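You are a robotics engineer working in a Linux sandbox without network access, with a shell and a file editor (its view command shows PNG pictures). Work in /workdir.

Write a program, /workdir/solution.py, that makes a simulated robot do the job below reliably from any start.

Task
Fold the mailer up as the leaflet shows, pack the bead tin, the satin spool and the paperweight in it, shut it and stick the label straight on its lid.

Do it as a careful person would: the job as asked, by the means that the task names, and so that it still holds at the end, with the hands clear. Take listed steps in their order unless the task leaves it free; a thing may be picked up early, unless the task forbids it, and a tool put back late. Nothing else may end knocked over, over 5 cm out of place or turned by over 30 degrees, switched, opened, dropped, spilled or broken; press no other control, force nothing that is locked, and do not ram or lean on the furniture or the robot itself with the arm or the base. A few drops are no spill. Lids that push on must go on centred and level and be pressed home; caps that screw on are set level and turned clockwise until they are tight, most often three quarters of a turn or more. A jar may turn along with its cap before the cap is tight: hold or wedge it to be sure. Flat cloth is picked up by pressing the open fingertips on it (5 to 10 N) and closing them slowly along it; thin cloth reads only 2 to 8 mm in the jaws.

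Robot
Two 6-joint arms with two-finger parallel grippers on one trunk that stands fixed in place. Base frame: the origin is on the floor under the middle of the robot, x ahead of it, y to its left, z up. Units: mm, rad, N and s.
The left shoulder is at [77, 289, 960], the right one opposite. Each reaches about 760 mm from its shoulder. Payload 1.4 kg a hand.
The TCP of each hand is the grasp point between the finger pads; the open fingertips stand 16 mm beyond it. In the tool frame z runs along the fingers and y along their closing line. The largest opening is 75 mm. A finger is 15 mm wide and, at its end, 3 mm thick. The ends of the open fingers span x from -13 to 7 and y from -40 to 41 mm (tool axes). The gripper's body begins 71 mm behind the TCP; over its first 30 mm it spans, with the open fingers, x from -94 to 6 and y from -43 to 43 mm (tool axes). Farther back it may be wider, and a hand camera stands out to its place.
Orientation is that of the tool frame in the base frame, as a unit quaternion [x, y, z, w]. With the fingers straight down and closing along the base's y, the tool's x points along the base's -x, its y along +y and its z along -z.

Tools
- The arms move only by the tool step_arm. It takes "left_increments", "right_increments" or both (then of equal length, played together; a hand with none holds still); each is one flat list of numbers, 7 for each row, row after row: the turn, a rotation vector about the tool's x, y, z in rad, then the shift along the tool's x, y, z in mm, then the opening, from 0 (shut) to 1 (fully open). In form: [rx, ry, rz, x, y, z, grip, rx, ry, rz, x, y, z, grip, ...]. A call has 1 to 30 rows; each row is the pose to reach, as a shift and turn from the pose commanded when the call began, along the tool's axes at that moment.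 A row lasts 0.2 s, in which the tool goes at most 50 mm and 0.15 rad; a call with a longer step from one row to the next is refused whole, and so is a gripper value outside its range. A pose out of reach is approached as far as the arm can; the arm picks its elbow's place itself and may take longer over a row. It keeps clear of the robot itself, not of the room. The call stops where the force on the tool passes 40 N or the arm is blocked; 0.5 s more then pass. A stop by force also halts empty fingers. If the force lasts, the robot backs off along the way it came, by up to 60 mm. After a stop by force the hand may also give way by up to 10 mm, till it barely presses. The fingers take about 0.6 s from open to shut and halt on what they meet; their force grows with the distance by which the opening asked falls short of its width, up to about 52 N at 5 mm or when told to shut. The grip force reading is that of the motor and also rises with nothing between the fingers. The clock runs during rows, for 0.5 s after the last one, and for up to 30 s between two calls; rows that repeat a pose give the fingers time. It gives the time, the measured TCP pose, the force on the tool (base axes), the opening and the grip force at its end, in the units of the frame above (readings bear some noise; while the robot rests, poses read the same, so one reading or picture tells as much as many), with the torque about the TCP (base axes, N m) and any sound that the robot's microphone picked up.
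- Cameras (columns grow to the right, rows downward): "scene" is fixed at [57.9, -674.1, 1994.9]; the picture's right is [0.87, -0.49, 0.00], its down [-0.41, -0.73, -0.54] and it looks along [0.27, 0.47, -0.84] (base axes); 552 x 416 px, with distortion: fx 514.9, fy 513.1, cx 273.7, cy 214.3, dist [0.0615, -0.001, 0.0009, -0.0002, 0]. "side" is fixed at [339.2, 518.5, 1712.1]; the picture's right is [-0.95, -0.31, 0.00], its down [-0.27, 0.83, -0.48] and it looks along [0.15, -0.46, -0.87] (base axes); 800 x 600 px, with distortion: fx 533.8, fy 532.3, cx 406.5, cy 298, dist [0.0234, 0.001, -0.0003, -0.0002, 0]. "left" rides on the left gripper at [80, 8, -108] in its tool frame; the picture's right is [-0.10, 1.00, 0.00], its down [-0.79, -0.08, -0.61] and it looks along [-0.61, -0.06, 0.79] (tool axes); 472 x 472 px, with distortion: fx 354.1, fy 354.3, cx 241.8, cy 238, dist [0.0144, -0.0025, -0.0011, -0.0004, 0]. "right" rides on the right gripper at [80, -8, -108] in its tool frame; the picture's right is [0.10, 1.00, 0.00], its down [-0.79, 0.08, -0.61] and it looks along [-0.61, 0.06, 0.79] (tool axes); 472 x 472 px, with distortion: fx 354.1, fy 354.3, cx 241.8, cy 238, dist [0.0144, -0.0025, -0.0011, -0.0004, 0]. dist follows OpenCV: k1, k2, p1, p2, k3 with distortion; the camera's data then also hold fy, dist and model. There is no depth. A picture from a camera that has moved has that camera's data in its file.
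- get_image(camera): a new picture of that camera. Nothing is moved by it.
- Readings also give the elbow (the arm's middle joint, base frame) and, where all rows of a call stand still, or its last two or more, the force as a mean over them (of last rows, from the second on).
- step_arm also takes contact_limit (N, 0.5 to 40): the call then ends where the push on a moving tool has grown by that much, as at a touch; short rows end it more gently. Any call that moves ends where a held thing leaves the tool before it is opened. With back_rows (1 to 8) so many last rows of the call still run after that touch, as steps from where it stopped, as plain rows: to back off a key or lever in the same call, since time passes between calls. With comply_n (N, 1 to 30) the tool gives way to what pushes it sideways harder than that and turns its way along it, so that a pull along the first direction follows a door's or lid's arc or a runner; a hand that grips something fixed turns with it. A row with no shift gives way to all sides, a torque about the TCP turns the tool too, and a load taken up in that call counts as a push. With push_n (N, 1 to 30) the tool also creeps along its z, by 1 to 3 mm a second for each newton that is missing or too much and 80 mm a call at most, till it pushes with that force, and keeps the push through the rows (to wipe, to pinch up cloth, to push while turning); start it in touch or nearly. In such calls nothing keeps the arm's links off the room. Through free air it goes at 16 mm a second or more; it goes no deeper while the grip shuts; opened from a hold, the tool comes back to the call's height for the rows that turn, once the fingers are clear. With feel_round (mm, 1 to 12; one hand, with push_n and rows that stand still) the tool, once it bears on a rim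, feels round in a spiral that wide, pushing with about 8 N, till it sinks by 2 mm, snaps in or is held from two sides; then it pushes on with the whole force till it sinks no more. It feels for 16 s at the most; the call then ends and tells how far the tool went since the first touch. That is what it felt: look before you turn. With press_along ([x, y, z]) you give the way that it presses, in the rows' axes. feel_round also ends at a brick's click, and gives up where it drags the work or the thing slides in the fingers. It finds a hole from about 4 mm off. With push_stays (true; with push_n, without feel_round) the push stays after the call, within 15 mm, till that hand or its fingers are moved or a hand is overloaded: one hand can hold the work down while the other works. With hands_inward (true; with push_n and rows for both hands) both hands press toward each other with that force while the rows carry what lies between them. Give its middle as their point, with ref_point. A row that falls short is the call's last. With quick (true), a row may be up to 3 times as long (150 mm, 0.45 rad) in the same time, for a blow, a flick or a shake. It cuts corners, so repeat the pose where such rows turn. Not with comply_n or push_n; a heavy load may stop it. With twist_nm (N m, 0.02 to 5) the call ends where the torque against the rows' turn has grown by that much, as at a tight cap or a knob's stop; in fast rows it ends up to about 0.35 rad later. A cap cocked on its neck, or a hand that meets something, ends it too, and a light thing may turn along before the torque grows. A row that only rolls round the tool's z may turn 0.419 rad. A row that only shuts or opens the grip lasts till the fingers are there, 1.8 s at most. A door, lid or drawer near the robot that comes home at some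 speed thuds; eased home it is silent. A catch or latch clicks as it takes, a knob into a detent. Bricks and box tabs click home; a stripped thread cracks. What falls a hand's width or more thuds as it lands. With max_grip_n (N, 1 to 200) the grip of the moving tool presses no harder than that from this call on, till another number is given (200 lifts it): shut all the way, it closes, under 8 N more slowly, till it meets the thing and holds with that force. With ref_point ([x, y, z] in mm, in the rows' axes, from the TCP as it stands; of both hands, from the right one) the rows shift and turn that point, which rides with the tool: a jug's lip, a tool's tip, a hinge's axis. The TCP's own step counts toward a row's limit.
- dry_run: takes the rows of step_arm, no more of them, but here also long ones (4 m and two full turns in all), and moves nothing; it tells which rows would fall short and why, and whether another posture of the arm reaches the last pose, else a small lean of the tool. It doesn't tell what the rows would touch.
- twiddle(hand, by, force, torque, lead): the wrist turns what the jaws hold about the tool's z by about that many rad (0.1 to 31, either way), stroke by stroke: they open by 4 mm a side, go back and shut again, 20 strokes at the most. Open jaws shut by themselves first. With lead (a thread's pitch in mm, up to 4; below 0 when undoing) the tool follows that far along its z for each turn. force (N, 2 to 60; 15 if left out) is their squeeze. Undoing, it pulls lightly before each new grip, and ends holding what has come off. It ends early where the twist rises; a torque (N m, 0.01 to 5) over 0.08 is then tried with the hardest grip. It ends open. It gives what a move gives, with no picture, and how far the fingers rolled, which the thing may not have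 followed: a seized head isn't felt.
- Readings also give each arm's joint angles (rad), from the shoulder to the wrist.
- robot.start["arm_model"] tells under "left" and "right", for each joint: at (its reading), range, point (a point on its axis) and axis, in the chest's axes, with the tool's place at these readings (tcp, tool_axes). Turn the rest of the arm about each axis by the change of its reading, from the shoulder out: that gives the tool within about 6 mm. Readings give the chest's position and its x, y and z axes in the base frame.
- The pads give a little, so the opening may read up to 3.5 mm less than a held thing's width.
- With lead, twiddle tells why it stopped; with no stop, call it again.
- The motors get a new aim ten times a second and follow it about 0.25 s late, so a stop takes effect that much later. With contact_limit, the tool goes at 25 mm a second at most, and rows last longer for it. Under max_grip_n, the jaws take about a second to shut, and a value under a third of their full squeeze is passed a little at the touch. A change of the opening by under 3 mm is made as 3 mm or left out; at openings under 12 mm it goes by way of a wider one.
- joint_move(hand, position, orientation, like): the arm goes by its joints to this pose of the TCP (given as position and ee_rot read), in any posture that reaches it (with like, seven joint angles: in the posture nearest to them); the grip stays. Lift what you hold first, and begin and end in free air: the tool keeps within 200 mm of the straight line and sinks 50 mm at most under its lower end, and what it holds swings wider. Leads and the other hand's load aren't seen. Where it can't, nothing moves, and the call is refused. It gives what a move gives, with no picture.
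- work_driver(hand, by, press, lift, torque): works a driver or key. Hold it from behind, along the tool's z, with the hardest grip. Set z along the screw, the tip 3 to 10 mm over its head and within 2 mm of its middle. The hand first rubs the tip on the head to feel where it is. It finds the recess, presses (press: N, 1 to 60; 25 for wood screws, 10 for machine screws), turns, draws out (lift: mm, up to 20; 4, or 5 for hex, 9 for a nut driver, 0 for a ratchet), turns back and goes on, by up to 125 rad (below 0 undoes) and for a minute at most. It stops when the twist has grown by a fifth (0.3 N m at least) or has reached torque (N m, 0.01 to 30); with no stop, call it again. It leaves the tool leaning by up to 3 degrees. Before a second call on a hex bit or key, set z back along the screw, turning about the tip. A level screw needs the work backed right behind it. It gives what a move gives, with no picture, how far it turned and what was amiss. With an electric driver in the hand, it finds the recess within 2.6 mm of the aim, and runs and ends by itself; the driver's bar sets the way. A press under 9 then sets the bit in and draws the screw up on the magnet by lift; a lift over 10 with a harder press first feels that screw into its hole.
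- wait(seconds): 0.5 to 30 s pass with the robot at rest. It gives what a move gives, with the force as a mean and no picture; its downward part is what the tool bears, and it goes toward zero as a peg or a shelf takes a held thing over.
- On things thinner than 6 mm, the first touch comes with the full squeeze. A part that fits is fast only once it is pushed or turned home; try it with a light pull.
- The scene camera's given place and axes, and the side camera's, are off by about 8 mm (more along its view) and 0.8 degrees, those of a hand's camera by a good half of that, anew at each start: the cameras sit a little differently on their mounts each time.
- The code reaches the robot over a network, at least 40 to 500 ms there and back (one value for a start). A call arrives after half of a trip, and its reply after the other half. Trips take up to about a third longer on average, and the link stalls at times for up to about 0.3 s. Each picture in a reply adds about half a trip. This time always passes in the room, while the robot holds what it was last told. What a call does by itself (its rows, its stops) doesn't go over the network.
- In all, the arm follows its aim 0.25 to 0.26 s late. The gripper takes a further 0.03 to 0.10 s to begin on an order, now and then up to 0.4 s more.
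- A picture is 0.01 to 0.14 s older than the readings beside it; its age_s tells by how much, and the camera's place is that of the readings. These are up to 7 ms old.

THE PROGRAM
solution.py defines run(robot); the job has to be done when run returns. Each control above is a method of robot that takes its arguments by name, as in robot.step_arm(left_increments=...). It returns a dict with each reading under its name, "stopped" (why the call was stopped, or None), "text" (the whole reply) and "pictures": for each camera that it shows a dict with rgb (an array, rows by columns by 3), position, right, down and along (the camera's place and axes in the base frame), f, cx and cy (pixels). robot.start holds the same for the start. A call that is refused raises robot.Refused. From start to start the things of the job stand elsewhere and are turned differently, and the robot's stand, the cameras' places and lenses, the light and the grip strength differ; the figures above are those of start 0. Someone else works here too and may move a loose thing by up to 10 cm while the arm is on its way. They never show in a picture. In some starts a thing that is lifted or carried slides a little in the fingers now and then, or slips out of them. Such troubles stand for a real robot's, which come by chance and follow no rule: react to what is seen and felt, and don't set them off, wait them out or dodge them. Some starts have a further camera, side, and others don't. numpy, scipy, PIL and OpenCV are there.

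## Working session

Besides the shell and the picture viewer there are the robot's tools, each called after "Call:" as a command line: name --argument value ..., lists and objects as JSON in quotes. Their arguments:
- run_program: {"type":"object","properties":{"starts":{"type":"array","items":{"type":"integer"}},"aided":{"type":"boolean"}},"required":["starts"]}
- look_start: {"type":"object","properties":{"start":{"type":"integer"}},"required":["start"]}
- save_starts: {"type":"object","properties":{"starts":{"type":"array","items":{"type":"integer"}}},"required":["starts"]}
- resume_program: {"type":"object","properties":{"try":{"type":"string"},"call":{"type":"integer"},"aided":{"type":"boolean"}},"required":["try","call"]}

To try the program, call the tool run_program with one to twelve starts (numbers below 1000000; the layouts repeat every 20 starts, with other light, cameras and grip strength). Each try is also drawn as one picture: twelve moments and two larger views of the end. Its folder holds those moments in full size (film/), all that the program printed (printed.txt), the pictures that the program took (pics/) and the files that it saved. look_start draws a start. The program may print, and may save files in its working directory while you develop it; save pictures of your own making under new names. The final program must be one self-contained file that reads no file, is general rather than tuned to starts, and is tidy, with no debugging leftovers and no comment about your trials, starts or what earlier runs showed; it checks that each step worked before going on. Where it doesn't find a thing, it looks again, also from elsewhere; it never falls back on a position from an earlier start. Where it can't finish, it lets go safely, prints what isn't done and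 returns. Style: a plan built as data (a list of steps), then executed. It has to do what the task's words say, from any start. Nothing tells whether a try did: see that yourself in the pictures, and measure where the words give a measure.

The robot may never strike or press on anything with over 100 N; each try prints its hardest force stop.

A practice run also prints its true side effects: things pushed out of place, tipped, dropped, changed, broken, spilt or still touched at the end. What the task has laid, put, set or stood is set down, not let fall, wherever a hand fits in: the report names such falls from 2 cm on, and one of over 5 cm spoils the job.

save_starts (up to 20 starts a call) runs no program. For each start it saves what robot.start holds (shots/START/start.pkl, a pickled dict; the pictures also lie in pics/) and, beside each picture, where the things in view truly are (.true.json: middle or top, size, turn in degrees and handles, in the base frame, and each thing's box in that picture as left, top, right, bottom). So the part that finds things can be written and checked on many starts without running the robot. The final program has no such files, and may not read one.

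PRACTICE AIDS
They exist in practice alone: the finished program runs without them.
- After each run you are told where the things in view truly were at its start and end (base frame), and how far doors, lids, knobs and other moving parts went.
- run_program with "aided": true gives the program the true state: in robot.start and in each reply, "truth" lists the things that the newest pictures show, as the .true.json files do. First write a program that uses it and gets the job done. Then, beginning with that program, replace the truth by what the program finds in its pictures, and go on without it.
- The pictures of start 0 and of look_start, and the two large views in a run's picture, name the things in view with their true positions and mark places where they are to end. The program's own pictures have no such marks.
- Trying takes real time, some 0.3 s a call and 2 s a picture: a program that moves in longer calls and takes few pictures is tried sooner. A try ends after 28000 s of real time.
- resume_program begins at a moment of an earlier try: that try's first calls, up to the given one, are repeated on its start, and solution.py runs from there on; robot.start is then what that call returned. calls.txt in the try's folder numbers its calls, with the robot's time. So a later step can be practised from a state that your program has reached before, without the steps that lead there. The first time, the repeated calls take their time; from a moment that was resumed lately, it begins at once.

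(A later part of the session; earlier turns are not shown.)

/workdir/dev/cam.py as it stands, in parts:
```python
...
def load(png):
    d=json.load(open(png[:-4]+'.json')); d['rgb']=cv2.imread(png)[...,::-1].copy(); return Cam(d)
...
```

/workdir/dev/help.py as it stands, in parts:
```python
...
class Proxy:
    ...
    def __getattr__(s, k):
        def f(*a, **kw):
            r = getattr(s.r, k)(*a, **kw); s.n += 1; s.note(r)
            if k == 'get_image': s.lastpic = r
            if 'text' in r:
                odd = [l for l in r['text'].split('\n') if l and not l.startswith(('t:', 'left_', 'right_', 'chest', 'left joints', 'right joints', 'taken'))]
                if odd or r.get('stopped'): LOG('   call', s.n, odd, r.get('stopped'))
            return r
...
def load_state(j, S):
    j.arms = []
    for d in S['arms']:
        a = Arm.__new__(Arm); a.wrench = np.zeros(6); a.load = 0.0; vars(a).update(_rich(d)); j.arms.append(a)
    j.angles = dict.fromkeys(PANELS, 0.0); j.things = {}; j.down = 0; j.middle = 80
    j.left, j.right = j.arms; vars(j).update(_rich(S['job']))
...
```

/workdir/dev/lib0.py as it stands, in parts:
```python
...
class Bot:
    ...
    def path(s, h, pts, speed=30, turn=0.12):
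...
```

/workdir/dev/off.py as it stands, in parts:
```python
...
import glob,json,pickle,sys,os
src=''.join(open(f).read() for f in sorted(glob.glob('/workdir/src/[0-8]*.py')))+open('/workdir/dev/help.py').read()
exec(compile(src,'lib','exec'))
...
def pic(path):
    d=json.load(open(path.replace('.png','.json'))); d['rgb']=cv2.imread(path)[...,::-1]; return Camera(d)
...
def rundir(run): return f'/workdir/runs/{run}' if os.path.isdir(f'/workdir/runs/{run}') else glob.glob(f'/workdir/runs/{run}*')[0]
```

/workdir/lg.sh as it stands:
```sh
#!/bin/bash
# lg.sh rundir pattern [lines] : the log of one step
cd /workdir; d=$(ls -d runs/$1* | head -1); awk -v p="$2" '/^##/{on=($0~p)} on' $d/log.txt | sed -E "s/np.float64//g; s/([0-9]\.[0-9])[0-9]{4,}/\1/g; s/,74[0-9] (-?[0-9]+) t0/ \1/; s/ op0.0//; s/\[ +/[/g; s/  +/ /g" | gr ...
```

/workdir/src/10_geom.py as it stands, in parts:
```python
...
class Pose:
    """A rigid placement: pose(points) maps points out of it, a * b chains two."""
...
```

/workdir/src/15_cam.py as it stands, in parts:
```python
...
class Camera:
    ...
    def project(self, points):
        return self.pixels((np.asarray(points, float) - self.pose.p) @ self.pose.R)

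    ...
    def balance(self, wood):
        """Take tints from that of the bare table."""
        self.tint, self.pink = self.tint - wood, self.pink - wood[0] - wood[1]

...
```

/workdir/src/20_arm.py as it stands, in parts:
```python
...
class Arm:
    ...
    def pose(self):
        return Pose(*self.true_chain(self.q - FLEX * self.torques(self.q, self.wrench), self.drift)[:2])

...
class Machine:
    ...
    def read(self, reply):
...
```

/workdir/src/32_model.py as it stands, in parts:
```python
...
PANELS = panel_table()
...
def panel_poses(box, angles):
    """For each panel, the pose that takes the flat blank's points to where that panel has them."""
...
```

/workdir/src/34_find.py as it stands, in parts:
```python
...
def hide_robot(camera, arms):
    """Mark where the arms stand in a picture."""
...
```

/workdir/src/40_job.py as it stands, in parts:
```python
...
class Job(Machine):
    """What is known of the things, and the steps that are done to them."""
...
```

```bash
cd /workdir && ./lg.sh 084_start2 'right back ear 0' 40; echo; ./lg.sh 084_start9 'right back ear 0' 40
```

```text
## fold in the right back ear 0 call 263
 pin left [-15. 160. 3.8] 60.0 [-0.7 -0.7 -0.3] [0.2 0.2 -1. ] twist 0.52 (20, 'left lid wing')
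 push right back ear 150 [(977.0), (6.4)] 6.7 ('right back ear', (0, 0), (13.5)) ('right', ((8.0), 'right lid wing'), 'slant', [12, 2, 2, 2, 2, 2, 0])
 option [383. 190.] 0 6.7
 shift [383. 190.] 0
 best_key 0.4 left [-56.9 15.2 42.4] [-0. -1. 0.3 -1. 0. -0.1 0.1 -0.3 -1. ]
267 pinched l at[-50. 16.4 40.3] err[0. -0.8 1.3] felt[0.1 0.3 -0.2] | M412,126,766 -25 t26 bw=90.2 fw=59.1 Rfe=-6.1
268 dragged l at[-48.2 27.4 40.9] err[-0.7 -3.2 1.9] felt[0.2 0.6 -0. ] | M413,128,767 -25 t27 fw=62.4
 state fw=72? bw=81? Lfe=-3 Rfe=-10 Rbe=-11
 shift [383. 190.] 0
 best_key 0.0 left [-56.9 -0. 42. ] [0. 1. 0. 1. -0. 0.1 0.1 0. -1. ]
281 pinched l at[-60. 2.6 52.1] err[-5. 3.3 14.5] felt[3.4 0.9 -8.6] | M440,113 -29 bw=80.4 lid=0.3 fw=66.3 Rfe=-10.1
282 dragged l at[-110.3 10. 37.3] err[0.3 -1.3 -0.3] felt[-0. 0.2 -0.4] | M426,115 -34 bw=79.1 fw=71.1
 state fw=71? bw=79? Lfe=-3 Rfe=-10 Rbe=-11
 shift [383. 190.] 0
 best_key 0.0 left [-56.9 -0. 42. ] [0. 1. 0. 1. -0. 0.1 0.1 0. -1. ]
293 pinched l at[-63.5 1.9 50.2] err[-6.9 3.1 11.3] felt[3.8 1.3 -9.1] | M437,110 -33 fw=62.7
294 dragged l at[-110.3 2.5 40.6] err[3.9 -0.6 1.7] felt[-0.5 0. -0.4] | M411,127,757 -34 t16 fw=60.2 Rfe=-5.6
 state fw=71 bw=79? Lfe=-3 Rfe=-10 Rbe=-11
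 pin left [-15. 185. 2.2] 60.0 [-0.5 -0.9 0. ] [0. 0. -1.] twist 0.85 (41, 'left back ear')
 push right back ear 150 [(41.7), (7.9)] 8.3 ('right back ear', (0, 0), (12.9)) ('right', ((5.1), 'stand'), 'slant', [9, 2, 9, 1, 4, 2, 1, 0])
304 pin l at[-14.7 186.3 3.3] err[0.3 1.3 1.1] felt[-0.1 -0.1 -11.6] op59.6 | M393,131 -35 fw=71.2
306 [-13] r at[73.5 -125.4 5.2] err[0.3 -1.3 -1.2] felt[0.1 -0.2 0.4] | M393,131 -35 
313 [150] r at[30.4 -51.9 14.5] err[5.1 0.2 1.8] felt[0.6 0.6 -0.3] | M393,131 -35 bw=80.3 Rbe=150.2 Rfe=-9.8
315 off | M393,131 -35 Rbe=87.4
 state fw=71 bw=78? Lfe=-3 Rfe=-10? Rbe=87

## fold in the right back ear 0 call 245
 pin left [-15. 160. 3.8] 60.0 [-0.7 -0.7 -0.3] [0.2 0.2 -1. ] twist 0.72 (19, 'left lid wing')
 push right back ear 150 [(978.3), (8.6)] 9.3 ('right back ear', (0, 0), (12.2)) ('right', ((4.9), 'right lid wing'), 'slant', [6, 2, 2, 1, 2, 1, 2])
 option [383. 220.] 0 9.3
 shift [383. 220.] 0
 best_key 0.0 left [-56.9 35. 42. ] [-0. -1. -0. -1. 0. -0.1 0.1 0. -1. ]
250 pinched l at[-56.3 34.9 41.2] err[1. 0.1 -0.1] felt[-0.3 0.2 1. ] | M331,195 -25 fw=70.2 bw=87.2
251 dragged l at[-54.4 39.1 41.4] err[0.4 -0.2 0.1] felt[-0.2 0.1 0.7] | M331,195 -25 
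 state fw=70 bw=87? Lfe=-4 Lbe=-15? Rfe=-11
 shift [383. 220.] 0
 best_key 0.0 left [-56.9 -0. 42. ] [-0. -1. -0. -1. 0. -0.1 0.1 0. -1. ]
265 pinched l at[-63.2 -0.2 39.4] err[-6.5 -0.8 -0.3] felt[1.2 -0.1 -0.9] | M344,178,755 -29 t15 fw=56.9 Low=0.4 Rfe=-6.4 bw=84.8
266 dragged l at[-33.8 10.7 39.6] err[-0. -1.1 -0.2] felt[-0.3 0.4 1. ] | M343,180 -29 fw=67.4 Rfe=-7.8 lid=0.6
 state fw=70 bw=84? Lfe=-4 Lbe=-15? Rfe=-8 Rbe=-20
 shift [383. 220.] 0
 best_key 0.0 left [-56.9 -0. 42. ] [0. 1. 0. 1. -0. 0.1 0.1 0. -1. ]
279 pinched l at[-61.4 0.9 39.8] err[-6.2 2.4 -0.3] felt[1.4 0. -2.8] | M361,171,756 -26 t16 fw=57.3 Rfe=-5.1 bw=83.6
280 dragged l at[-48.4 14.5 40.6] err[-1.8 -1.9 0.5] felt[0.8 0.8 -2.8] | M375,176,756 -26 t15 
 state fw=70 bw=82? Lfe=-4 Lbe=-15? Rfe=-8 Rbe=-20
 pin left [15. 130. 3.8] 60.0 [0.2 -0.9 0.3] [0.1 -0.2 -1. ] twist 0.68 (19, 'left back ear')
 push right back ear 150 [(981.4), (11.9)] 12.4 ('right back ear', (0, 0), (12.5)) ('right', ((2.0), 'right lid wing'), 'slant', [6, 9, 28, 1, 2, 2, 2, 14])
291 pin l at[15.3 132.3 4.7] err[0.3 2.3 0.9] felt[0.1 -0.1 -12.3] op60.1 | M361,182 -24 fw=70.3 bw=81.8
293 [-22] r at[75.6 -123. 4.8] err[-2.8 -2. -2. ] felt[-0.2 -0.3 0.1] | M361,182 -24 Rbe=-13.7
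301 [150] r at[30.4 -49.6 13.1] err[-1.8 0.5 -0.1] felt[0.2 0.4 -0.3] | M363,184 -24 Rfe=-7.7 bw=87.1 Rbe=22.5
303 off | M363,184 -24 
 state fw=70 bw=87? Lfe=-4 Lbe=-15? Rfe=-8 Rbe=82? Rlidwg=10
```

```bash
cd /workdir && ./lg.sh 084_start0 'start the back wall 0' 20; echo; ./lg.sh 084_start0 'right back ear 0' 30;  echo; ./lg.sh 084_start0 'roll the left side 0' 30
```

```text
## start the back wall 0 call 83
 pin left [10. 0. 5.2] 60.0 [-0.8 0.2 -0.5] [0.5 -0.1 -0.9] twist 0.96 (19, 'other arm')
 stroke ['left back ear', 'right back ear', 'back wall'] ((9.5), 9) ((10.1), 'board') [(10, 'board', 9), (10, 'board', 11), (10, 'right lid wing', 1), (9, 'right lid wing', 13), (6, 'right l
 option [370. 40.] -25 6.5
 shift [370. 40.] -25
 state 
 pin left [10. 0. 5.2] 60.0 [-0.8 0.2 -0.5] [0.5 -0.1 -0.9] twist 0.96 (16, 'other arm')
 pin left [10. 0. 5.2] 60.0 [-0.8 0.2 -0.5] [0.5 -0.1 -0.9] twist 0.96 (19, 'other arm')
 stroke ['left back ear', 'right back ear', 'back wall'] ((9.5), 11) ((12.4), 'right lid wing') [(12, 'right lid wing', 9), (12, 'right lid wing', 11), (11, 'right lid wing', 1), (10, 'left 
105 pin l at[12.5 -2.9 8.4] err[2.5 -2.9 3.2] felt[0.2 0.1 -17.4] op59.5 | M365,40 -20 
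107 caught r at[75.8 -98.5 26.7] err[1.9 21.5 5.5] felt[0.2 1.5 2.2] op24.2 | M365,40 -20 Rbe=2.8
 call 110 ['stops so far: 1, the hardest at 40 N', 'stopped in row 13 (left hand): the force on the tool passed its limit at 40 N (the readings are from after the stop); the commanded pose i
!! start the back wall the arm stopped short: stopped in row 13 (left hand): the force on the tool passed its limit at 40 N (the readings are from after the stop); the commanded pose is now 
 call 111 ['stops so far: 1, the hardest at 40 N'] None
 call 112 ['stops so far: 1, the hardest at 40 N'] None
 call 113 ['stops so far: 1, the hardest at 40 N'] None
 call 114 ['stops so far: 1, the hardest at 40 N'] None
 call 115 ['stops so far: 1, the hardest at 40 N'] None
 resync [0.2 -0.1 0.7] [-0.8 -0.2 2.4]
 call 116 ['stops so far: 1, the hardest at 40 N'] None

## fold in the right back ear 0 call 277
 pin left [-15. 185. 3.8] 60.0 [-0.5 -0.8 -0.3] [0.1 0.2 -1. ] twist 0.76 (22, 'left lid wing')
 push right back ear 150 [(87.2), (6.7)] 7.4 ('right back ear', (0, 0), (12.1)) ('right', ((8.5), 'right lid wing'), 'slant', [22, 9, 2, 2, 2, 2, 2, 0])
 option [383. 70.] 0 7.5
 shift [383. 70.] 0
 best_key 0.0 right [-56.8 -0. 42. ] [-0. -1. -0. -1. 0. -0.1 0.1 0. -1. ]
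 call 278 ['stops so far: 1, the hardest at 40 N'] None
 call 279 ['stops so far: 1, the hardest at 40 N'] None
 call 280 ['stops so far: 1, the hardest at 40 N'] None
 call 281 ['stops so far: 1, the hardest at 40 N'] None
281 pinched r at[-56.7 -0.5 41.1] err[-0.3 -0.3 -0.7] felt[-0.1 0.1 0.1] op2.6 | M328,42 -27 fw=86.5
 call 282 ['stops so far: 1, the hardest at 40 N'] None
282 dragged r at[-22. 17. 41.3] err[-1.3 -0.9 -0.4] felt[0. 0.1 0.1] op2.6 | M373,68 0 bw=85.9
 call 283 ['stops so far: 1, the hardest at 40 N'] None
 call 284 ['stops so far: 1, the hardest at 40 N'] None
 call 285 ['stops so far: 1, the hardest at 40 N'] None
 call 286 ['stops so far: 1, the hardest at 40 N'] None
 state fw=86? bw=86? Rfe=-13 Rbe=-6?
 pin left [-15. 160. 3.8] 60.0 [-0.7 -0.7 -0.3] [0.2 0.2 -1. ] twist 0.69 (17, 'left lid wing')
 push right back ear 150 [(107.8), (5.0)] 5.6 ('right back ear', (0, 0), (12.3)) ('right', ((10.1), 'right lid wing'), 'slant', [24, 11, 2, 2, 2, 2, 2, 0])
 call 291 ['stops so far: 1, the hardest at 40 N'] None
 call 292 ['stops so far: 1, the hardest at 40 N'] None
 call 293 ['stops so far: 1, the hardest at 40 N'] None
293 pin l at[-14.4 158. 5.9] err[0.6 -2. 2.1] felt[0.3 0.2 -13.6] op59.8 | M373,68 0 
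 call 294 ['stops so far: 1, the hardest at 40 N'] None
 call 295 ['stops so far: 1, the hardest at 40 N'] None
295 [-8] r at[70.8 -125.4 7.1] err[-1. -0.3 -1.7] felt[-0.2 0.1 0. ] | M373,68 0 Rbe=-4.1
 call 296 ['stops so far: 1, the hardest at 40 N'] None
 call 297 ['stops so far: 1, the hardest at 40 N'] None
 call 298 ['stops so far: 1, the hardest at 40 N'] None

## roll the left side 0 call 521
 pin right [-57. -44.5 43.5] 22 [0. -0.9 -0.5] [0.1 0.5 -0.9] twist 0.0 (11, 'other arm')
 stroke ['left inner wall', 'left wall top', 'left outer wall', 'left front ear', 'left back ear'] ((9.7), 3) ((10.8), 'feeder') [(11, 'feeder', 3), (11, 'feeder', 0), (11, 'feeder', 1), (10
 option [385. -20.] 0 6.2
 call 522 ['stops so far: 1, the hardest at 40 N'] None
 call 523 ['stops so far: 1, the hardest at 40 N'] None
 call 524 ['stops so far: 1, the hardest at 40 N'] None
 call 525 ['stops so far: 1, the hardest at 40 N'] None
525 pin r at[-55. -43.6 43.4] err[1.9 0.9 -0. ] felt[-0.3 -0.5 -6.8] op2.6 | M376,-21 -1 Rfe=86.9 Row=72.6 Rwt=52.9 Riw=64.1 lid=0.6 Rbe=86.9
 call 526 ['stops so far: 1, the hardest at 40 N'] None
 call 527 ['stops so far: 1, the hardest at 40 N'] None
527 [2, 8] l at[-13.1 222.8 5.9] err[-0.1 5.9 9.5] felt[1.4 -4.7 -6.7] op13.8 | M376,-21 -1 Low=0.7
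 call 528 ['stops so far: 1, the hardest at 40 N'] None
 call 529 ['stops so far: 1, the hardest at 40 N'] None
 call 530 ['stops so far: 1, the hardest at 40 N'] None
 call 531 ['stops so far: 1, the hardest at 40 N'] None
 call 532 ['stops so far: 1, the hardest at 40 N'] None
 call 533 ['stops so far: 1, the hardest at 40 N'] None
 call 534 ['stops so far: 1, the hardest at 40 N'] None
 call 535 ['stops so far: 1, the hardest at 40 N'] None
 call 536 ['stops so far: 1, the hardest at 40 N'] None
 call 537 ['stops so far: 1, the hardest at 40 N'] None
!! roll the left side the card does not give way
 call 538 ['stops so far: 1, the hardest at 40 N'] None
 call 539 ['stops so far: 1, the hardest at 40 N'] None
 call 540 ['stops so far: 1, the hardest at 40 N'] None
 call 541 ['stops so far: 1, the hardest at 40 N'] None
 call 542 ['stops so far: 1, the hardest at 40 N'] None
 state fw=84? bw=85? Lfe=89 Lbe=82? Low=17? Lwt=64? Liw=4 Rfe=86 Rbe=90? Row=52 Rwt=54 Riw=63
```

```bash
cd /workdir && nproc && free -g | head -2 && python3 - <<'P'
import re
s=open('dev/help.py').read()
s=s.replace("'left joints', 'right joints', 'taken'))","'left joints', 'right joints', 'taken', 'stops so far'))")
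open('dev/help.py','w').write(s)
s=open('lg.sh').read()
s=s.replace('| sed -E','| grep -vE "call [0-9]+ \\[.stops so far[^]]*\\] None" | sed -E')
open('lg.sh','w').write(s)
P
./lg.sh 084_start0 'start the back wall 0' 14 | cut -c1-330; grep -m3 "stopped in row" runs/084_start0/log.txt | cut -c1-600; ./lg.sh 084_start0 'left back ear 0' 30;  ./lg.sh 084_start0 'lock the right tabs 0' 30; ./lg.sh 084_start0 'crease the left side' 40
```

```text
2
               total        used        free      shared  buff/cache   available
Mem:               3           0           3           0           0           3
## start the back wall 0 call 83
 pin left [10. 0. 5.2] 60.0 [-0.8 0.2 -0.5] [0.5 -0.1 -0.9] twist 0.96 (19, 'other arm')
 stroke ['left back ear', 'right back ear', 'back wall'] ((9.5), 9) ((10.1), 'board') [(10, 'board', 9), (10, 'board', 11), (10, 'right lid wing', 1), (9, 'right lid wing', 13), (6, 'right l
 option [370. 40.] -25 6.5
 shift [370. 40.] -25
 state 
 pin left [10. 0. 5.2] 60.0 [-0.8 0.2 -0.5] [0.5 -0.1 -0.9] twist 0.96 (16, 'other arm')
 pin left [10. 0. 5.2] 60.0 [-0.8 0.2 -0.5] [0.5 -0.1 -0.9] twist 0.96 (19, 'other arm')
 stroke ['left back ear', 'right back ear', 'back wall'] ((9.5), 11) ((12.4), 'right lid wing') [(12, 'right lid wing', 9), (12, 'right lid wing', 11), (11, 'right lid wing', 1), (10, 'left 
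105 pin l at[12.5 -2.9 8.4] err[2.5 -2.9 3.2] felt[0.2 0.1 -17.4] op59.5 | M365,40 -20 
107 caught r at[75.8 -98.5 26.7] err[1.9 21.5 5.5] felt[0.2 1.5 2.2] op24.2 | M365,40 -20 Rbe=2.8
 call 110 ['stops so far: 1, the hardest at 40 N', 'stopped in row 13 (left hand): the force on the tool passed its limit at 40 N (the readings are from after the stop); the commanded pose i
!! start the back wall the arm stopped short: stopped in row 13 (left hand): the force on the tool passed its limit at 40 N (the readings are from after the stop); the commanded pose is now 
 resync [0.2 -0.1 0.7] [-0.8 -0.2 2.4]
   call 110 ['stops so far: 1, the hardest at 40 N', 'stopped in row 13 (left hand): the force on the tool passed its limit at 40 N (the readings are from after the stop); the commanded pose is now the measured one'] stopped in row 13 (left hand): the force on the tool passed its limit at 40 N (the readings are from after the stop); the commanded pose is now the measured one
!!  start the back wall the arm stopped short: stopped in row 13 (left hand): the force on the tool passed its limit at 40 N (the readings are from after the stop); the commanded pose is now the measured one
   call 138 ['stops so far: 1, the hardest at 40 N', 'stopped in row 4 (right hand): the held thing left the tool; the commanded pose is now the measured one'] stopped in row 4 (right hand): the held thing left the tool; the commanded pose is now the measured one
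## fold in the left back ear 0 call 313
 pin right [-15. -160. 3.8] 60.0 [-0.7 0.7 0.3] [-0.2 0.2 -1. ] twist 0.76 (31, 'right lid wing')
 push left back ear 150 [(18.4), inf] 18.9 ('left back ear', (0, 0), (12.6)) ('left', ((-3.5), 'feeder'), 'slant', [2, 2, 2, 1, 1, 1, 2])
 option [383. 70.] 0 19.0
316 pin r at[-13.1 -160.1 4. ] err[1.9 -0.1 0.2] felt[-0.2 -0.3 -11.6] op59.5 | M373,68 0 Rwt=0.1
318 [11] l at[46.7 127.4 9.6] err[-8.2 -0.3 -0.4] felt[0.1 -0.2 0.1] | M373,68 0 
325 [150] l at[34.1 50.9 14.6] err[7.4 -1.3 4.8] felt[0. 0. 0.5] | M373,68 0 bw=70.9
327 off | M373,68 0 
 state fw=86? bw=70? Lbe=82? Rfe=-13 Rbe=86
## lock the right tabs 0 call 474
 best_key 0.0 left [0. -82. 66.2] [-0. 1. 0. 1. 0. 0. 0. 0. -1.]
 option [383. 70.] 0 0.0
477 seat l at[0.2 -82.1 67.8] err[0.2 1.1 2. ] felt[0. -0. 0.1] | M372,69 0 
478 seated l at[0.8 -84.1 68.9] err[0.7 -0.9 3.1] felt[0. 0.4 -18.7] | M372,69 0 Riw=107.9
479 off | M372,69 0 
 state fw=86? bw=86? Lfe=89 Lbe=82? Rfe=90 Rbe=90 Row=90 Rwt=70 Riw=108
## crease the left side 0 call 485
 pin right [-15. -40. 4.2] 0 [-0.5 -0.8 -0.3] [0.2 0.2 -1. ] twist 0.34 (6, 'tuck')
 stroke ['left inner wall'] ((3.0), 2) ((3.0), 'left lid wing') [(3, 'left lid wing', 2), (2, 'left lid wing', 0), (1, 'left lid wing', 1)]
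 option [385. -20.] 0 12.9
 shift [385. -20.] 0
 best_key 0.0 left [-56.9 -0. 42. ] [0. 1. 0. 1. -0. 0.1 0.1 0. -1. ]
489 pinched l at[-55.9 -0.7 42.6] err[0.1 0.2 0.2] felt[-0.5 -0. 0.7] op2.6 | M373,69 -1 
490 dragged l at[-50.6 -90.1 42.6] err[-0.3 2.2 0.2] felt[-0.3 0.1 0.7] op2.6 | M377,-20 0 
 call 491 ['left hand out of reach, approached as far as the arm can: row 8 (row 8: the arm would meet the other arm; short by 9.0 mm and 0.0 rad)', 'stops so far: 1, the hardest at 40 N'] N
!! crease the left side the arm stopped short: out of reach
 call 492 ['left hand out of reach, approached as far as the arm can: row 5 (row 5: the arm would meet the other arm; short by 10.0 mm and 0.0 rad)', 'stops so far: 1, the hardest at 40 N'] 
 call 493 ['left hand out of reach, approached as far as the arm can: row 5 (row 5: the arm would meet the other arm; short by 6.0 mm and 0.0 rad)', 'stops so far: 1, the hardest at 40 N'] N
 travel left 3 other arm 8
 resync [0.2 0.2 -0.8] [-2.1 0.6 -1.1]
 state fw=85? bw=86? Lfe=89 Lbe=82? Rfe=90 Rbe=90 Row=90 Rwt=70 Riw=108
## crease the left side 1 call 502
 pin right [-15. -40. 4.2] 0 [-0.5 -0.8 -0.3] [0.2 0.2 -1. ] twist 0.34 (7, 'tuck')
 stroke ['left inner wall'] ((2.8), 2) ((2.8), 'left lid wing') [(3, 'left lid wing', 2), (3, 'left lid wing', 0), (1, 'left lid wing', 1)]
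 option [385. -20.] 0 13.1
505 pin r at[-13.8 -37.2 5.2] err[1.2 2.8 1. ] felt[0.3 -0.3 -17.7] | M377,-20 0 
507 caught l at[-12.9 203.1 25.9] err[-0.9 -0.3 0.5] felt[0.2 -6.7 -0.9] op24.7 | M377,-20 0 Low=3.5 Lwt=7.6 Liw=7.3
508 [35] l at[-13.2 198.3 37.9] err[-1.2 2. -0.7] felt[0.2 -5.8 -1.6] op24.4 | M377,-20 0 Low=5.0 Lwt=11.7 Liw=11.3
511 [77] l at[-11.7 158.3 62.7] err[-1.2 1.6 -0.2] felt[0.3 -2.7 -1.4] op24.2 | M377,-20 0 Low=4.0 Lwt=55.9 Liw=13.5
512 off | M377,-20 0 Lwt=25.9 Liw=3.6
 state fw=85? bw=86? Lfe=89 Lbe=82? Lwt=23? Liw=4 Rfe=90 Rbe=90? Row=90 Rwt=70 Riw=108
```

```bash
cd /workdir && grep -l -i "heard" runs/*/log.txt | head -40 | tr '\n' ' '; echo; grep -h -i "heard" runs/08*/log.txt | cut -c1-200 | head -20; echo; ./lg.sh 084_start0 'roll the right side 0' 30; ./lg.sh 084_start2 'roll the right side 0' 30
```

```text
runs/071_start14/log.txt 

## roll the right side 0 call 436
 pin left [-56.5 44.5 43.5] 22 [0. 0.9 -0.5] [0. -0.5 -0.9] twist 0.0 (7, 'other arm')
 pin left [-56.5 44.5 43.5] 22 [0. 0.9 -0.5] [0. -0.5 -0.9] twist 0.0 (6, 'other arm')
 stroke ['right inner wall', 'right wall top', 'right outer wall', 'right front ear', 'right back ear'] ((5.4), 7) ((10.5), 'board') [(11, 'board', 7), (8, 'stand', 3), (6, 'tuck', 0), (5, '
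 option [383. 70.] 0 10.5
440 pin l at[-55.5 45.8 43.2] err[1. 1.3 -0.3] felt[-0.2 -0. -7.6] op2.6 | M371,69 0 fw=86.4
442 [1, 10] r at[-5. -221.3 4.3] err[-0. -4.6 7.3] felt[1. 3.8 -4.8] op13.8 | M371,69 0 
457 [91, 86] r at[-9.7 -79.1 30.5] err[-1.8 3.6 3.9] felt[1.3 2.3 -2.9] op17.9 | M372,69 0 bw=87.3 Rfe=90.5 Row=90.4 Rwt=83.3 Riw=81.8 Rbe=90.7
458 nib 0 0 ff35.0 r at[-8.8 -79.6 31.1] err[0.8 -0.6 0.6] felt[-0.1 -0.3 0.8] op17.4 | M372,69 0 Rwt=80.9 Riw=85.3
459 nib 0 8 ff34.1 r at[-8.8 -77.6 31.4] err[0.9 1.5 0.9] felt[-0.3 -0.6 -6.1] op16.9 | M372,69 0 Riw=86.5
460 nib 8 8 ff52.0 r at[-8.6 -78.3 31.6] err[1.1 0.8 1.1] felt[-0.3 -0.5 -6.2] op15.3 | M372,69 0 Rwt=76.3 Riw=92.5
461 nib 8 0 ff25.3 r at[-9.2 -83.5 32. ] err[-0.7 -5.2 0.4] felt[0.5 0.9 -0.9] op8.8 | M372,69 0 bw=86.2 Rfe=89.6 Rwt=70.1 Riw=110.0 Rbe=89.6
462 nib 11 0 ff0.1 r at[-10.2 -83.9 31. ] err[-1. -0.4 -1. ] felt[0.1 0.2 -0.1] op10.9 | M372,69 0 
463 nib 14 0 ff0.1 r at[-10.4 -84.8 29.9] err[-0.2 -0.8 -1.1] felt[-0.2 0.1 0.3] op13.8 | M372,69 0 Riw=109.1
464 off | M372,69 0 
 state fw=86? bw=86? Lfe=89 Lbe=82? Rfe=90 Rbe=90 Row=90 Rwt=70 Riw=109
## roll the right side 0 call 587
 pin left [-57. 44.5 43.5] 22 [0. 0.9 -0.5] [0.1 -0.5 -0.9] twist 0.0 (17, 'tuck')
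 stroke ['right inner wall', 'right wall top', 'right outer wall', 'right front ear', 'right back ear'] ((15.4), 1) ((19.6), 'front wall') [(20, 'front wall', 1), (18, 'front wall', 3), (22,
 option [383. 190.] 0 0.5
591 pin l at[-57.2 45.4 43.9] err[-0.2 0.9 0.4] felt[-0.3 0.4 -6.3] op2.4 | M389,184 0 
593 [0, 14] r at[-8.6 -214.3 8.5] err[0.4 0.2 0.5] felt[0.2 -0. 0.1] op14.0 | M389,184 0 
608 [91, 86] r at[-17.4 -78. 31.8] err[-2.9 15.2 0.9] felt[0.1 0. -0.1] op14.0 | M389,184 0 Rfe=96.2
609 nib 0 0 ff51.9 r at[-17.7 -85.9 31.8] err[-0.2 -8. 0. ] felt[0.4 1.2 -0.4] op2.4 | M389,183 0 Rfe=89.9
610 nib 0 8 ff51.6 r at[-17.8 -83.8 32.2] err[-0.4 -5.8 0.5] felt[0.2 0.8 -8. ] op2.4 | M389,183 0 
611 nib 8 8 ff0.4 r at[-24.1 -91. 8.1] err[-6.7 -13. -23.7] felt[-0.5 0.1 -2.6] op8.4 | M389,183 0 Rfe=80.1
612 nib 8 0 ff0.2 r at[-23.6 -91. 6.1] err[0.5 -0. -2. ] felt[0. 0.2 -0.3] op8.4 | M389,183 0 
613 nib 11 0 ff0.1 r at[-23. -91.1 6. ] err[0.6 -0. -0.1] felt[-0.2 0. 0.2] op11.2 | M389,183 0 bw=88.1
614 nib 14 0 ff0.0 r at[-21.4 -88.9 6.1] err[1.6 2.1 0. ] felt[-0.3 -0.1 0. ] op14.4 | M389,183 0 
615 off | M389,183 0 
 state fw=86 bw=88? Lfe=88 Lbe=82? Rfe=91? Rbe=87? Row=91? Rwt=86? Riw=86?
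```

```bash
cd /workdir && grep -H "seated\| nib 14" runs/0[5-7]*/log.txt | sed -E "s/ +/ /g" | cut -c1-220 | tail -30; grep -h -i "heard" runs/0[0-7]*/log.txt | cut -c1-160 | sed -E 's/call [0-9]+//' | sort | uniq -c | sort -rn | head
```

```text
runs/066_start14/log.txt:360 snap seated | M382,108,741 5 t0 
runs/066_start14/log.txt:== ckpt seated call 360 t 1029.8
runs/066_start14/log.txt:425 snap lseated | M396,-4,741 1 t0 
runs/066_start14/log.txt:== ckpt lseated call 425 t 1185.1
runs/067_start14/log.txt:448 nib 14 200 ff0.7 r at[-19.4 -90.1 29.3] err[-3.4 8.9 0.8] felt[0.8 -1.3 -2.3] op14.5 | M399,-5,742 8 t1 Riw=113.7
runs/071_start14/log.txt:369 snap seated | M382,107,741 5 t0 Lbe=85.7
runs/071_start14/log.txt:== ckpt seated call 369 t 1048.6
runs/071_start14/log.txt:419 nib 14 0 ff0.1 l at[-21.6 87.1 11.5] err[-0.2 0.4 -1.1] felt[-0.4 0.3 1.4] op13.8 | M388,-3,745 0 t3 Liw=98.6
runs/071_start14/log.txt:436 snap lseated | M386,-3,741 0 t0 
runs/071_start14/log.txt:== ckpt lseated call 436 t 1213.0
      2     ['heard: click, click'] None
```

```bash
cd /workdir && grep -n -B14 -A8 "heard" runs/071_start14/log.txt | sed -E "s/ +/ /g" | cut -c1-200 | head -70
```

```text
1- best_key 18.0 left [ 0. -82. 66.2] [-0. 1. 0. 1. 0. 0. 0. 0. -1.]
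2-362 seat l at[ 0. -82. 67.] err[-1. 1.1 -0.2] felt[0.3 -0.1 0. ] op0.0 | M382,107,741 5 t0 Lfe=86.2 fw=86.0 Rwt=77.7 Riw=101.5 Row=89.6 Rfe=89.5 Rbe=89.5 bw=85.7
3: call 363 ['heard: click, click'] None
4-363 seat6 l at[ 0.2 -82.4 67.4] err[-0.8 0.7 0.2] felt[0.3 0. -6.4] op0.0 | M382,107,741 5 t0 fw=88.2 Rwt=81.1 Riw=98.1 bw=88.0
5-364 seat12 l at[ 0.4 -81.3 67.5] err[-0.6 1.8 0.3] felt[ 0.1 0.1 -11.6] op0.0 | M382,107,741 5 t0 Rwt=88.4 Riw=92.0
6-365 seat18 l at[ 0.8 -81.2 68. ] err[-0.2 1.9 0.8] felt[ 0.1 0.3 -18.4] op0.0 | M382,107,741 5 t0 Rwt=90.4 Riw=90.0
7-366 seat18 l at[ 0.9 -81.3 68. ] err[-0.1 1.8 0.8] felt[ 0.1 0.3 -18.4] op0.0 | M382,107,741 5 t0 
8-367 off | M382,107,741 5 t0 Rwt=89.4
9-369 snap seated | M382,107,741 5 t0 Lbe=85.7
10- state fw=88 bw=88 Lfe=86 Lbe=86 Rfe=90 Rbe=90 Row=90 Rwt=89 Riw=90
11-== ckpt seated call 369 t 1048.6
--
26-388 off | M387,-4,741 0 t0 Liw=1.2 Lwt=27.8
27-392 snap lstart | M387,-4,741 0 t0 Low=0.0
28- state fw=88 bw=88 Lfe=86 Lbe=86 Lwt=28 Rfe=90 Rbe=90 Row=90 Rwt=89 Riw=90
29-== ckpt lstart call 392 t 1114.3
30- pin right [-57. -44.5 43.5] 22 [ 0. -0.9 -0.5] [ 0.1 0.5 -0.9] twist 0.0 (11, 'other arm')
31- stroke ['left inner wall', 'left wall top', 'left outer wall', 'left front ear', 'left back ear'] (np.float64(10.662257985750127), 7) (np.float64(12.210022437848352), 'feeder') [(12, 'feeder', 7),
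32-396 pin r at[-55.5 -41.4 43.7] err[1.5 3.1 0.2] felt[-0.2 -1.1 -6.8] op2.5 | M388,-4,744 0 t2 
33-398 [0, 10] l at[-5.2 225.6 5.4] err[-0.2 8.7 9.3] felt[1.5 -4.7 -6.4] op13.8 | M388,-4,744 0 t2 
34-402 [39, 26] l at[-6.5 155.6 81.3] err[0.6 -0.1 -0.6] felt[-0.2 -1.2 0.7] op27.1 | M388,-4,744 0 t3 Liw=7.9 Lwt=50.6 Low=34.4
35-406 [91, 30] l at[-10.8 75.2 82.3] err[0.7 -2. -1.4] felt[-1.3 -0.2 -0. ] op56.8 | M388,-4,744 0 t3 Liw=9.0 Lwt=55.9 Lfe=90.0 Low=90.4 Lbe=90.0
36-410 [91, 62] l at[-10.2 65.3 40.1] err[-1.4 1.2 0.9] felt[1.3 -2.9 -4.4] op50.1 | M388,-4,743 0 t2 Liw=21.2 Lwt=99.5
37-413 [91, 86] l at[-9.7 78.7 29.3] err[-0.9 -1.5 2.1] felt[0.9 -2.1 -1.8] op17.5 | M388,-4,743 0 t1 Liw=87.5 Lwt=79.4 fw=87.3
38-414 nib 0 0 ff53.2 l at[-9. 83.9 30.2] err[0.7 5.2 0.9] felt[0.4 -0.9 -1.2] op8.5 | M388,-4,743 0 t1 Liw=106.8 Lwt=73.4
39-415 nib 0 8 ff53.0 l at[-7.4 84. 31.8] err[2.3 5.3 2.5] felt[0.5 -1.2 -9.8] op8.5 | M388,-4,743 0 t1 
40: call 416 ['heard: click, click'] None
41-416 nib 8 8 ff30.4 l at[-17.9 85.1 15.3] err[-8.2 6.4 -14. ] felt[-1. 0.3 -2.1] op8.7 | M388,-3,743 0 t1 Liw=100.2 Lwt=80.2
42-417 nib 8 0 ff30.3 l at[-19.9 85.5 15.5] err[-2. 0.4 0.1] felt[1.1 -0.2 -1.3] op8.7 | M388,-3,744 0 t3 fw=89.1
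43-418 nib 11 0 ff0.2 l at[-21.4 86.7 12.6] err[-1.5 1.2 -2.9] felt[-0.6 0.4 2.1] op10.8 | M388,-3,744 0 t3 
44-419 nib 14 0 ff0.1 l at[-21.6 87.1 11.5] err[-0.2 0.4 -1.1] felt[-0.4 0.3 1.4] op13.8 | M388,-3,745 0 t3 Liw=98.6
45-420 off | M388,-3,745 0 t3 
46-425 snap lroll | M386,-3,741 0 t0 
47- state fw=89 bw=89 Lfe=90 Lbe=86? Low=90 Lwt=81 Liw=99 Rfe=90 Rbe=90 Row=90 Rwt=89 Riw=90
48-== ckpt lroll call 425 t 1186.3
```

```bash
cd /workdir && python3 - <<'P'
exec(open('dev/off.py').read())
D=pickle.load(open('runs/084_start2/look_29.pkl','rb'))
print(D['cams'][0][:2],D['mark'])
for n,t in D['truth'].items(): print(n,t['seen'],t.get('now'),t['centre'])
print(D['truth']['mailer']); print([t for n,t in D['truth'].items() if 'right inner' in n])
P
grep -n "look 2[5-9] \|look 3[0-3] \|^##" runs/084_start2/log.txt | cut -c1-100 | tail -22
```

```text
('left', 562) 562
mailer 565 None [391.0, 185.0, 741.0]
bead tin 565 None [390.0, -183.0, 758.0]
267:  look 28 call 550 box [384.4 190.4] -1 cpu 84 49:51
268:## square the front wall 0 call 550
277:  look 29 call 565 box [384.5 191.4] -1 cpu 86 50:10
278:## square the back wall 0 call 565
289:  look 30 call 587 box [384.5 191.4] -1 cpu 89 50:51
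290:## roll the right side 0 call 587
305:  look 31 call 624 box [382.4 189.4] -1 cpu 91 52:01
306:## lock the right tabs 0 call 624
316:  look 32 call 640 box [375.4 188.5] -4 cpu 91 52:16
317:## lock the right tabs 1 call 640
324:  look 33 call 651 box [370.4 186.6] -10 cpu 92 52:29
325:## crease the left side 0 call 651
340:## crease the left side 1 call 668
355:## crease the left side 2 call 685
374:## square the back wall 1 call 716
394:## roll the left side 0 call 748
425:## lock the left tabs 0 call 799
440:## pack the paperweight 0 call 822
460:## pack the paperweight 1 call 845
473:## pack the paperweight 2 call 858
484:## pack the paperweight 3 call 870
495:## pack the paperweight 4 call 881Traceback (most recent call last):
  File "<stdin>", line 4, in <module>
KeyError: 'centre'
```

```bash
cd /workdir && cat dev/mont.py && cat > dev/lk.py <<'P'
# look data: load(run,no) -> job with prior, cameras, truth
exec(open('/workdir/dev/off.py').read())
def load_look(run,no):
    d=rundir(run); D=pickle.load(open(f'{d}/look_{no:02d}.pkl','rb'))
    j=Job.__new__(Job); load_state(j,D['prior']); cams=[]
    for name,n,p,R in D['cams']:
        c=pic(f'{d}/pics/{n:03d}_{name}.png'); c.pose=Pose(p,R); hide_robot(c,j.arms); c.name=name
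        if j.woods.get(name) is None: c.free[:]=0
        else: c.balance(j.woods[name])
        cams.append(c)
    return j,cams,D
def crop(c,box,r=260,size=400):
    at=box((20,0,60)); u,v=c.project(at); k=size/2/(c.focal[0]*r/np.linalg.norm(c.pose.p-at))
    return np.array([[k,0,size/2-k*u],[0,k,size/2-k*v]])
def draw(c,box,angles=None,size=400,r=260,col=(0,255,0),im=None,at=None):
    M=crop(c,at or box,r,size)
    if im is None: im=cv2.warpAffine(c.rgb,M,(size,size),flags=cv2.INTER_CUBIC)[...,::-1].copy()
    if angles:
        for n,P in panel_poses(box,angles).items():
            o=np.array(PANELS[n][3]); uv=c.project(P(np.c_[o,np.full(len(o),1.1)]))@M[:,:2].T+M[:,2]
            cv2.polylines(im,[np.int32(uv*16)],True,col,1,cv2.LINE_AA,4)
    return im
P
python3 - <<'P'
exec(open('/workdir/dev/lk.py').read())
rows=[]
for run,no in (('084_start0',9),('084_start0',14),('084_start2',31)):
    j,cams,D=load_look(run,no)
    print([c.name for c in cams], {k:(t['seen'],t.get('now')) for k,t in D['truth'].items() if 'mailer' in k}, D['mark'])
    ims=[draw(c,Pose(*D['box'])) for c in cams]
    rows.append(np.hstack(ims+[ims[0]*0]*(4-len(ims))))
cv2.imwrite('/tmp/a.png',np.vstack(rows))
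P
```

```text
import sys,cv2,numpy as np,glob
# mont.py out cols scale files...
out,cols,sc=sys.argv[1],int(sys.argv[2]),float(sys.argv[3]); fs=sys.argv[4:]
ims=[cv2.imread(f) for f in fs]
h=int(ims[0].shape[0]*sc);w=int(ims[0].shape[1]*sc)
L=[]
for f,i in zip(fs,ims):
    k=min(h/i.shape[0],w/i.shape[1]); j=cv2.resize(i,None,fx=k,fy=k,interpolation=cv2.INTER_CUBIC if k>1 else cv2.INTER_AREA)[:h,:w]
    c=np.zeros((h,w,3),np.uint8);c[:j.shape[0],:j.shape[1]]=j
    cv2.putText(c,f.split('/')[-1][:-4],(3,14),0,0.5,(0,255,255),1);L.append(c)
while len(L)%cols:L.append(L[0]*0)
cv2.imwrite(out,np.vstack([np.hstack(L[i:i+cols]) for i in range(0,len(L),cols)]),[cv2.IMWRITE_JPEG_QUALITY,92])Traceback (most recent call last):
  File "<stdin>", line 4, in <module>
  File "<string>", line 7, in load_look
  File "<string>", line 7, in pic
FileNotFoundError: [Errno 2] No such file or directory: '/workdir/runs/084_start0/pics/248_left.json'
```

View /tmp/a.png

```text
The path /tmp/a.png does not exist. Please provide a valid path.
```

```bash
cd /workdir && ls runs/084_start0 | head -20; ls runs/084_start0/pics | head -70 | tr '\n' ' '; ls runs/084_start0/pics | wc -l; sed -n '240,256p' runs/084_start0/calls.txt | cut -c1-150; python3 - <<'P'
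import pickle
for i in (1,2,9):
    D=pickle.load(open(f'/workdir/runs/084_start0/look_{i:02d}.pkl','rb')); print([c[:2] for c in D['cams']])
P
```

```text
calls.txt
ck_1.pkl
ck_10.pkl
ck_11.pkl
ck_12.pkl
ck_13.pkl
ck_14.pkl
ck_15.pkl
ck_16.pkl
ck_17.pkl
ck_18.pkl
ck_19.pkl
ck_2.pkl
ck_20.pkl
ck_21.pkl
ck_22.pkl
ck_23.pkl
ck_24.pkl
ck_25.pkl
ck_26.pkl
000_left.json 000_left.png 000_right.json 000_right.png 000_scene.json 000_scene.png 000_side.json 000_side.png 002_scene.json 002_scene.png 003_side.json 003_side.png 007_left.json 007_left.png 011_left.json 011_left.png 015_left.json 015_left.png 018_left.json 018_left.png 023_left.json 023_left.png 027_left.json 027_left.png 031_left.json 031_left.png 035_left.json 035_left.png 038_left.json 038_left.png 043_left.json 043_left.png 049_right.json 049_right.png 053_right.json 053_right.png 057_right.json 057_right.png 061_right.json 061_right.png 064_right.json 064_right.png 069_right.json 069_right.png 073_right.json 073_right.png 076_right.json 076_right.png 080_right.json 080_right.png 085_right.json 085_right.png 089_left.json 089_left.png 090_right.json 090_right.png 091_scene.json 091_scene.png 092_side.json 092_side.png 095_left.json 095_left.png 099_left.json 099_left.png 100_right.json 100_right.png 101_scene.json 101_scene.png 102_side.json 102_side.png 326
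240 566.5 s step_arm
241 568.1 s step_arm
242 569.5 s step_arm
243 571.5 s step_arm
244 573.7 s step_arm
245 575.9 s step_arm
246 579.3 s step_arm
247 580.5 s wait
248 580.6 s get_image
249 580.7 s get_image
250 580.9 s get_image
251 581.0 s get_image
252 590.0 s step_arm
253 591.4 s step_arm
254 593.8 s step_arm
255 600.8 s step_arm
256 603.6 s step_arm
[('left', 80), ('right', 81), ('scene', 82), ('side', 83)]
[('left', 99), ('right', 100), ('scene', 101), ('side', 102)]
[('left', 248), ('right', 249), ('scene', 250), ('side', 251)]
```

```bash
cd /workdir && python3 - <<'P'
s=open('dev/lk.py').read()
s=s.replace("    for name,n,p,R in D['cams']:\n        c=pic(f'{d}/pics/{n:03d}_{name}.png')","""    calls=[int(l.split()[0]) for l in open(d+'/calls.txt') if 'get_image' in l]
    files=sorted((f for f in glob.glob(d+'/pics/*.png') if not os.path.basename(f).startswith('000_')),key=lambda f:int(os.path.basename(f).split('_')[0]))
    files=dict(zip(calls[::-1],files[::-1]))
    for name,n,p,R in D['cams']:
        assert name in files[n],(name,files[n]); c=pic(files[n])""")
open('dev/lk.py','w').write(s)
P
python3 - <<'P'
exec(open('/workdir/dev/lk.py').read())
rows=[]
for run,no in (('084_start0',9),('084_start0',14),('084_start2',31)):
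    j,cams,D=load_look(run,no)
    print([c.name for c in cams], {k[7:]:(t['seen'],t.get('now')) for k,t in D['truth'].items() if 'mailer' in k}, D['mark'])
    ims=[draw(c,Pose(*D['box'])) for c in cams]
    rows.append(np.hstack(ims+[ims[0]*0]*(4-len(ims))))
cv2.imwrite('/tmp/a.png',np.vstack(rows))
P
```

```text
['left', 'right', 'scene', 'side'] {'': (251, None), 'inside': (251, None), 'left front ear': (251, -3.0), 'front wall': (251, 87.9), 'left outer wall': (245, 0.0), 'left wall top': (245, -0.4), 'left inner wall': (233, 0.4), 'left back ear': (245, -0.5), 'back wall': (245, 58.2), 'right front ear': (251, -13.2), 'right outer wall': (251, 0.1), 'right wall top': (251, 1.2), 'left lid wing': (233, 0.0), 'right inner wall': (251, 1.3), 'lid': (251, 0.8), 'right back ear': (251, 15.5), 'tuck flap': (251, 1.3), 'right lid wing': (251, -1.2)} 248
['left', 'right', 'scene', 'side'] {'': (359, None), 'inside': (359, None), 'left front ear': (359, -2.9), 'front wall': (352, 82.3), 'left outer wall': (327, 0.0), 'left wall top': (359, -0.0), 'left inner wall': (359, 0.0), 'left back ear': (327, -13.6), 'back wall': (352, 71.0), 'right front ear': (359, 88.2), 'right outer wall': (352, 0.0), 'right wall top': (359, -0.3), 'left lid wing': (359, 0.0), 'right inner wall': (359, 0.3), 'lid': (352, 0.6), 'right back ear': (359, 86.5), 'tuck flap': (359, 1.0), 'right lid wing': (359, -1.0)} 356
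['left', 'right', 'scene', 'side'] {'': (624, None), 'inside': (624, None), 'back wall': (618, 88.1), 'left back ear': (618, -14.9), 'left outer wall': (624, 0.1), 'lid': (624, 1.1), 'left wall top': (624, 0.7), 'left lid wing': (624, 0.3), 'front wall': (624, 86.1), 'right back ear': (615, 86.7), 'left front ear': (624, 88.0), 'left inner wall': (624, 0.2), 'tuck flap': (624, 0.0), 'right lid wing': (624, 0.2), 'right outer wall': (615, 0.0), 'right front ear': (617, 80.3), 'right wall top': (614, 1.0), 'right inner wall': (614, -0.1)} 621
```

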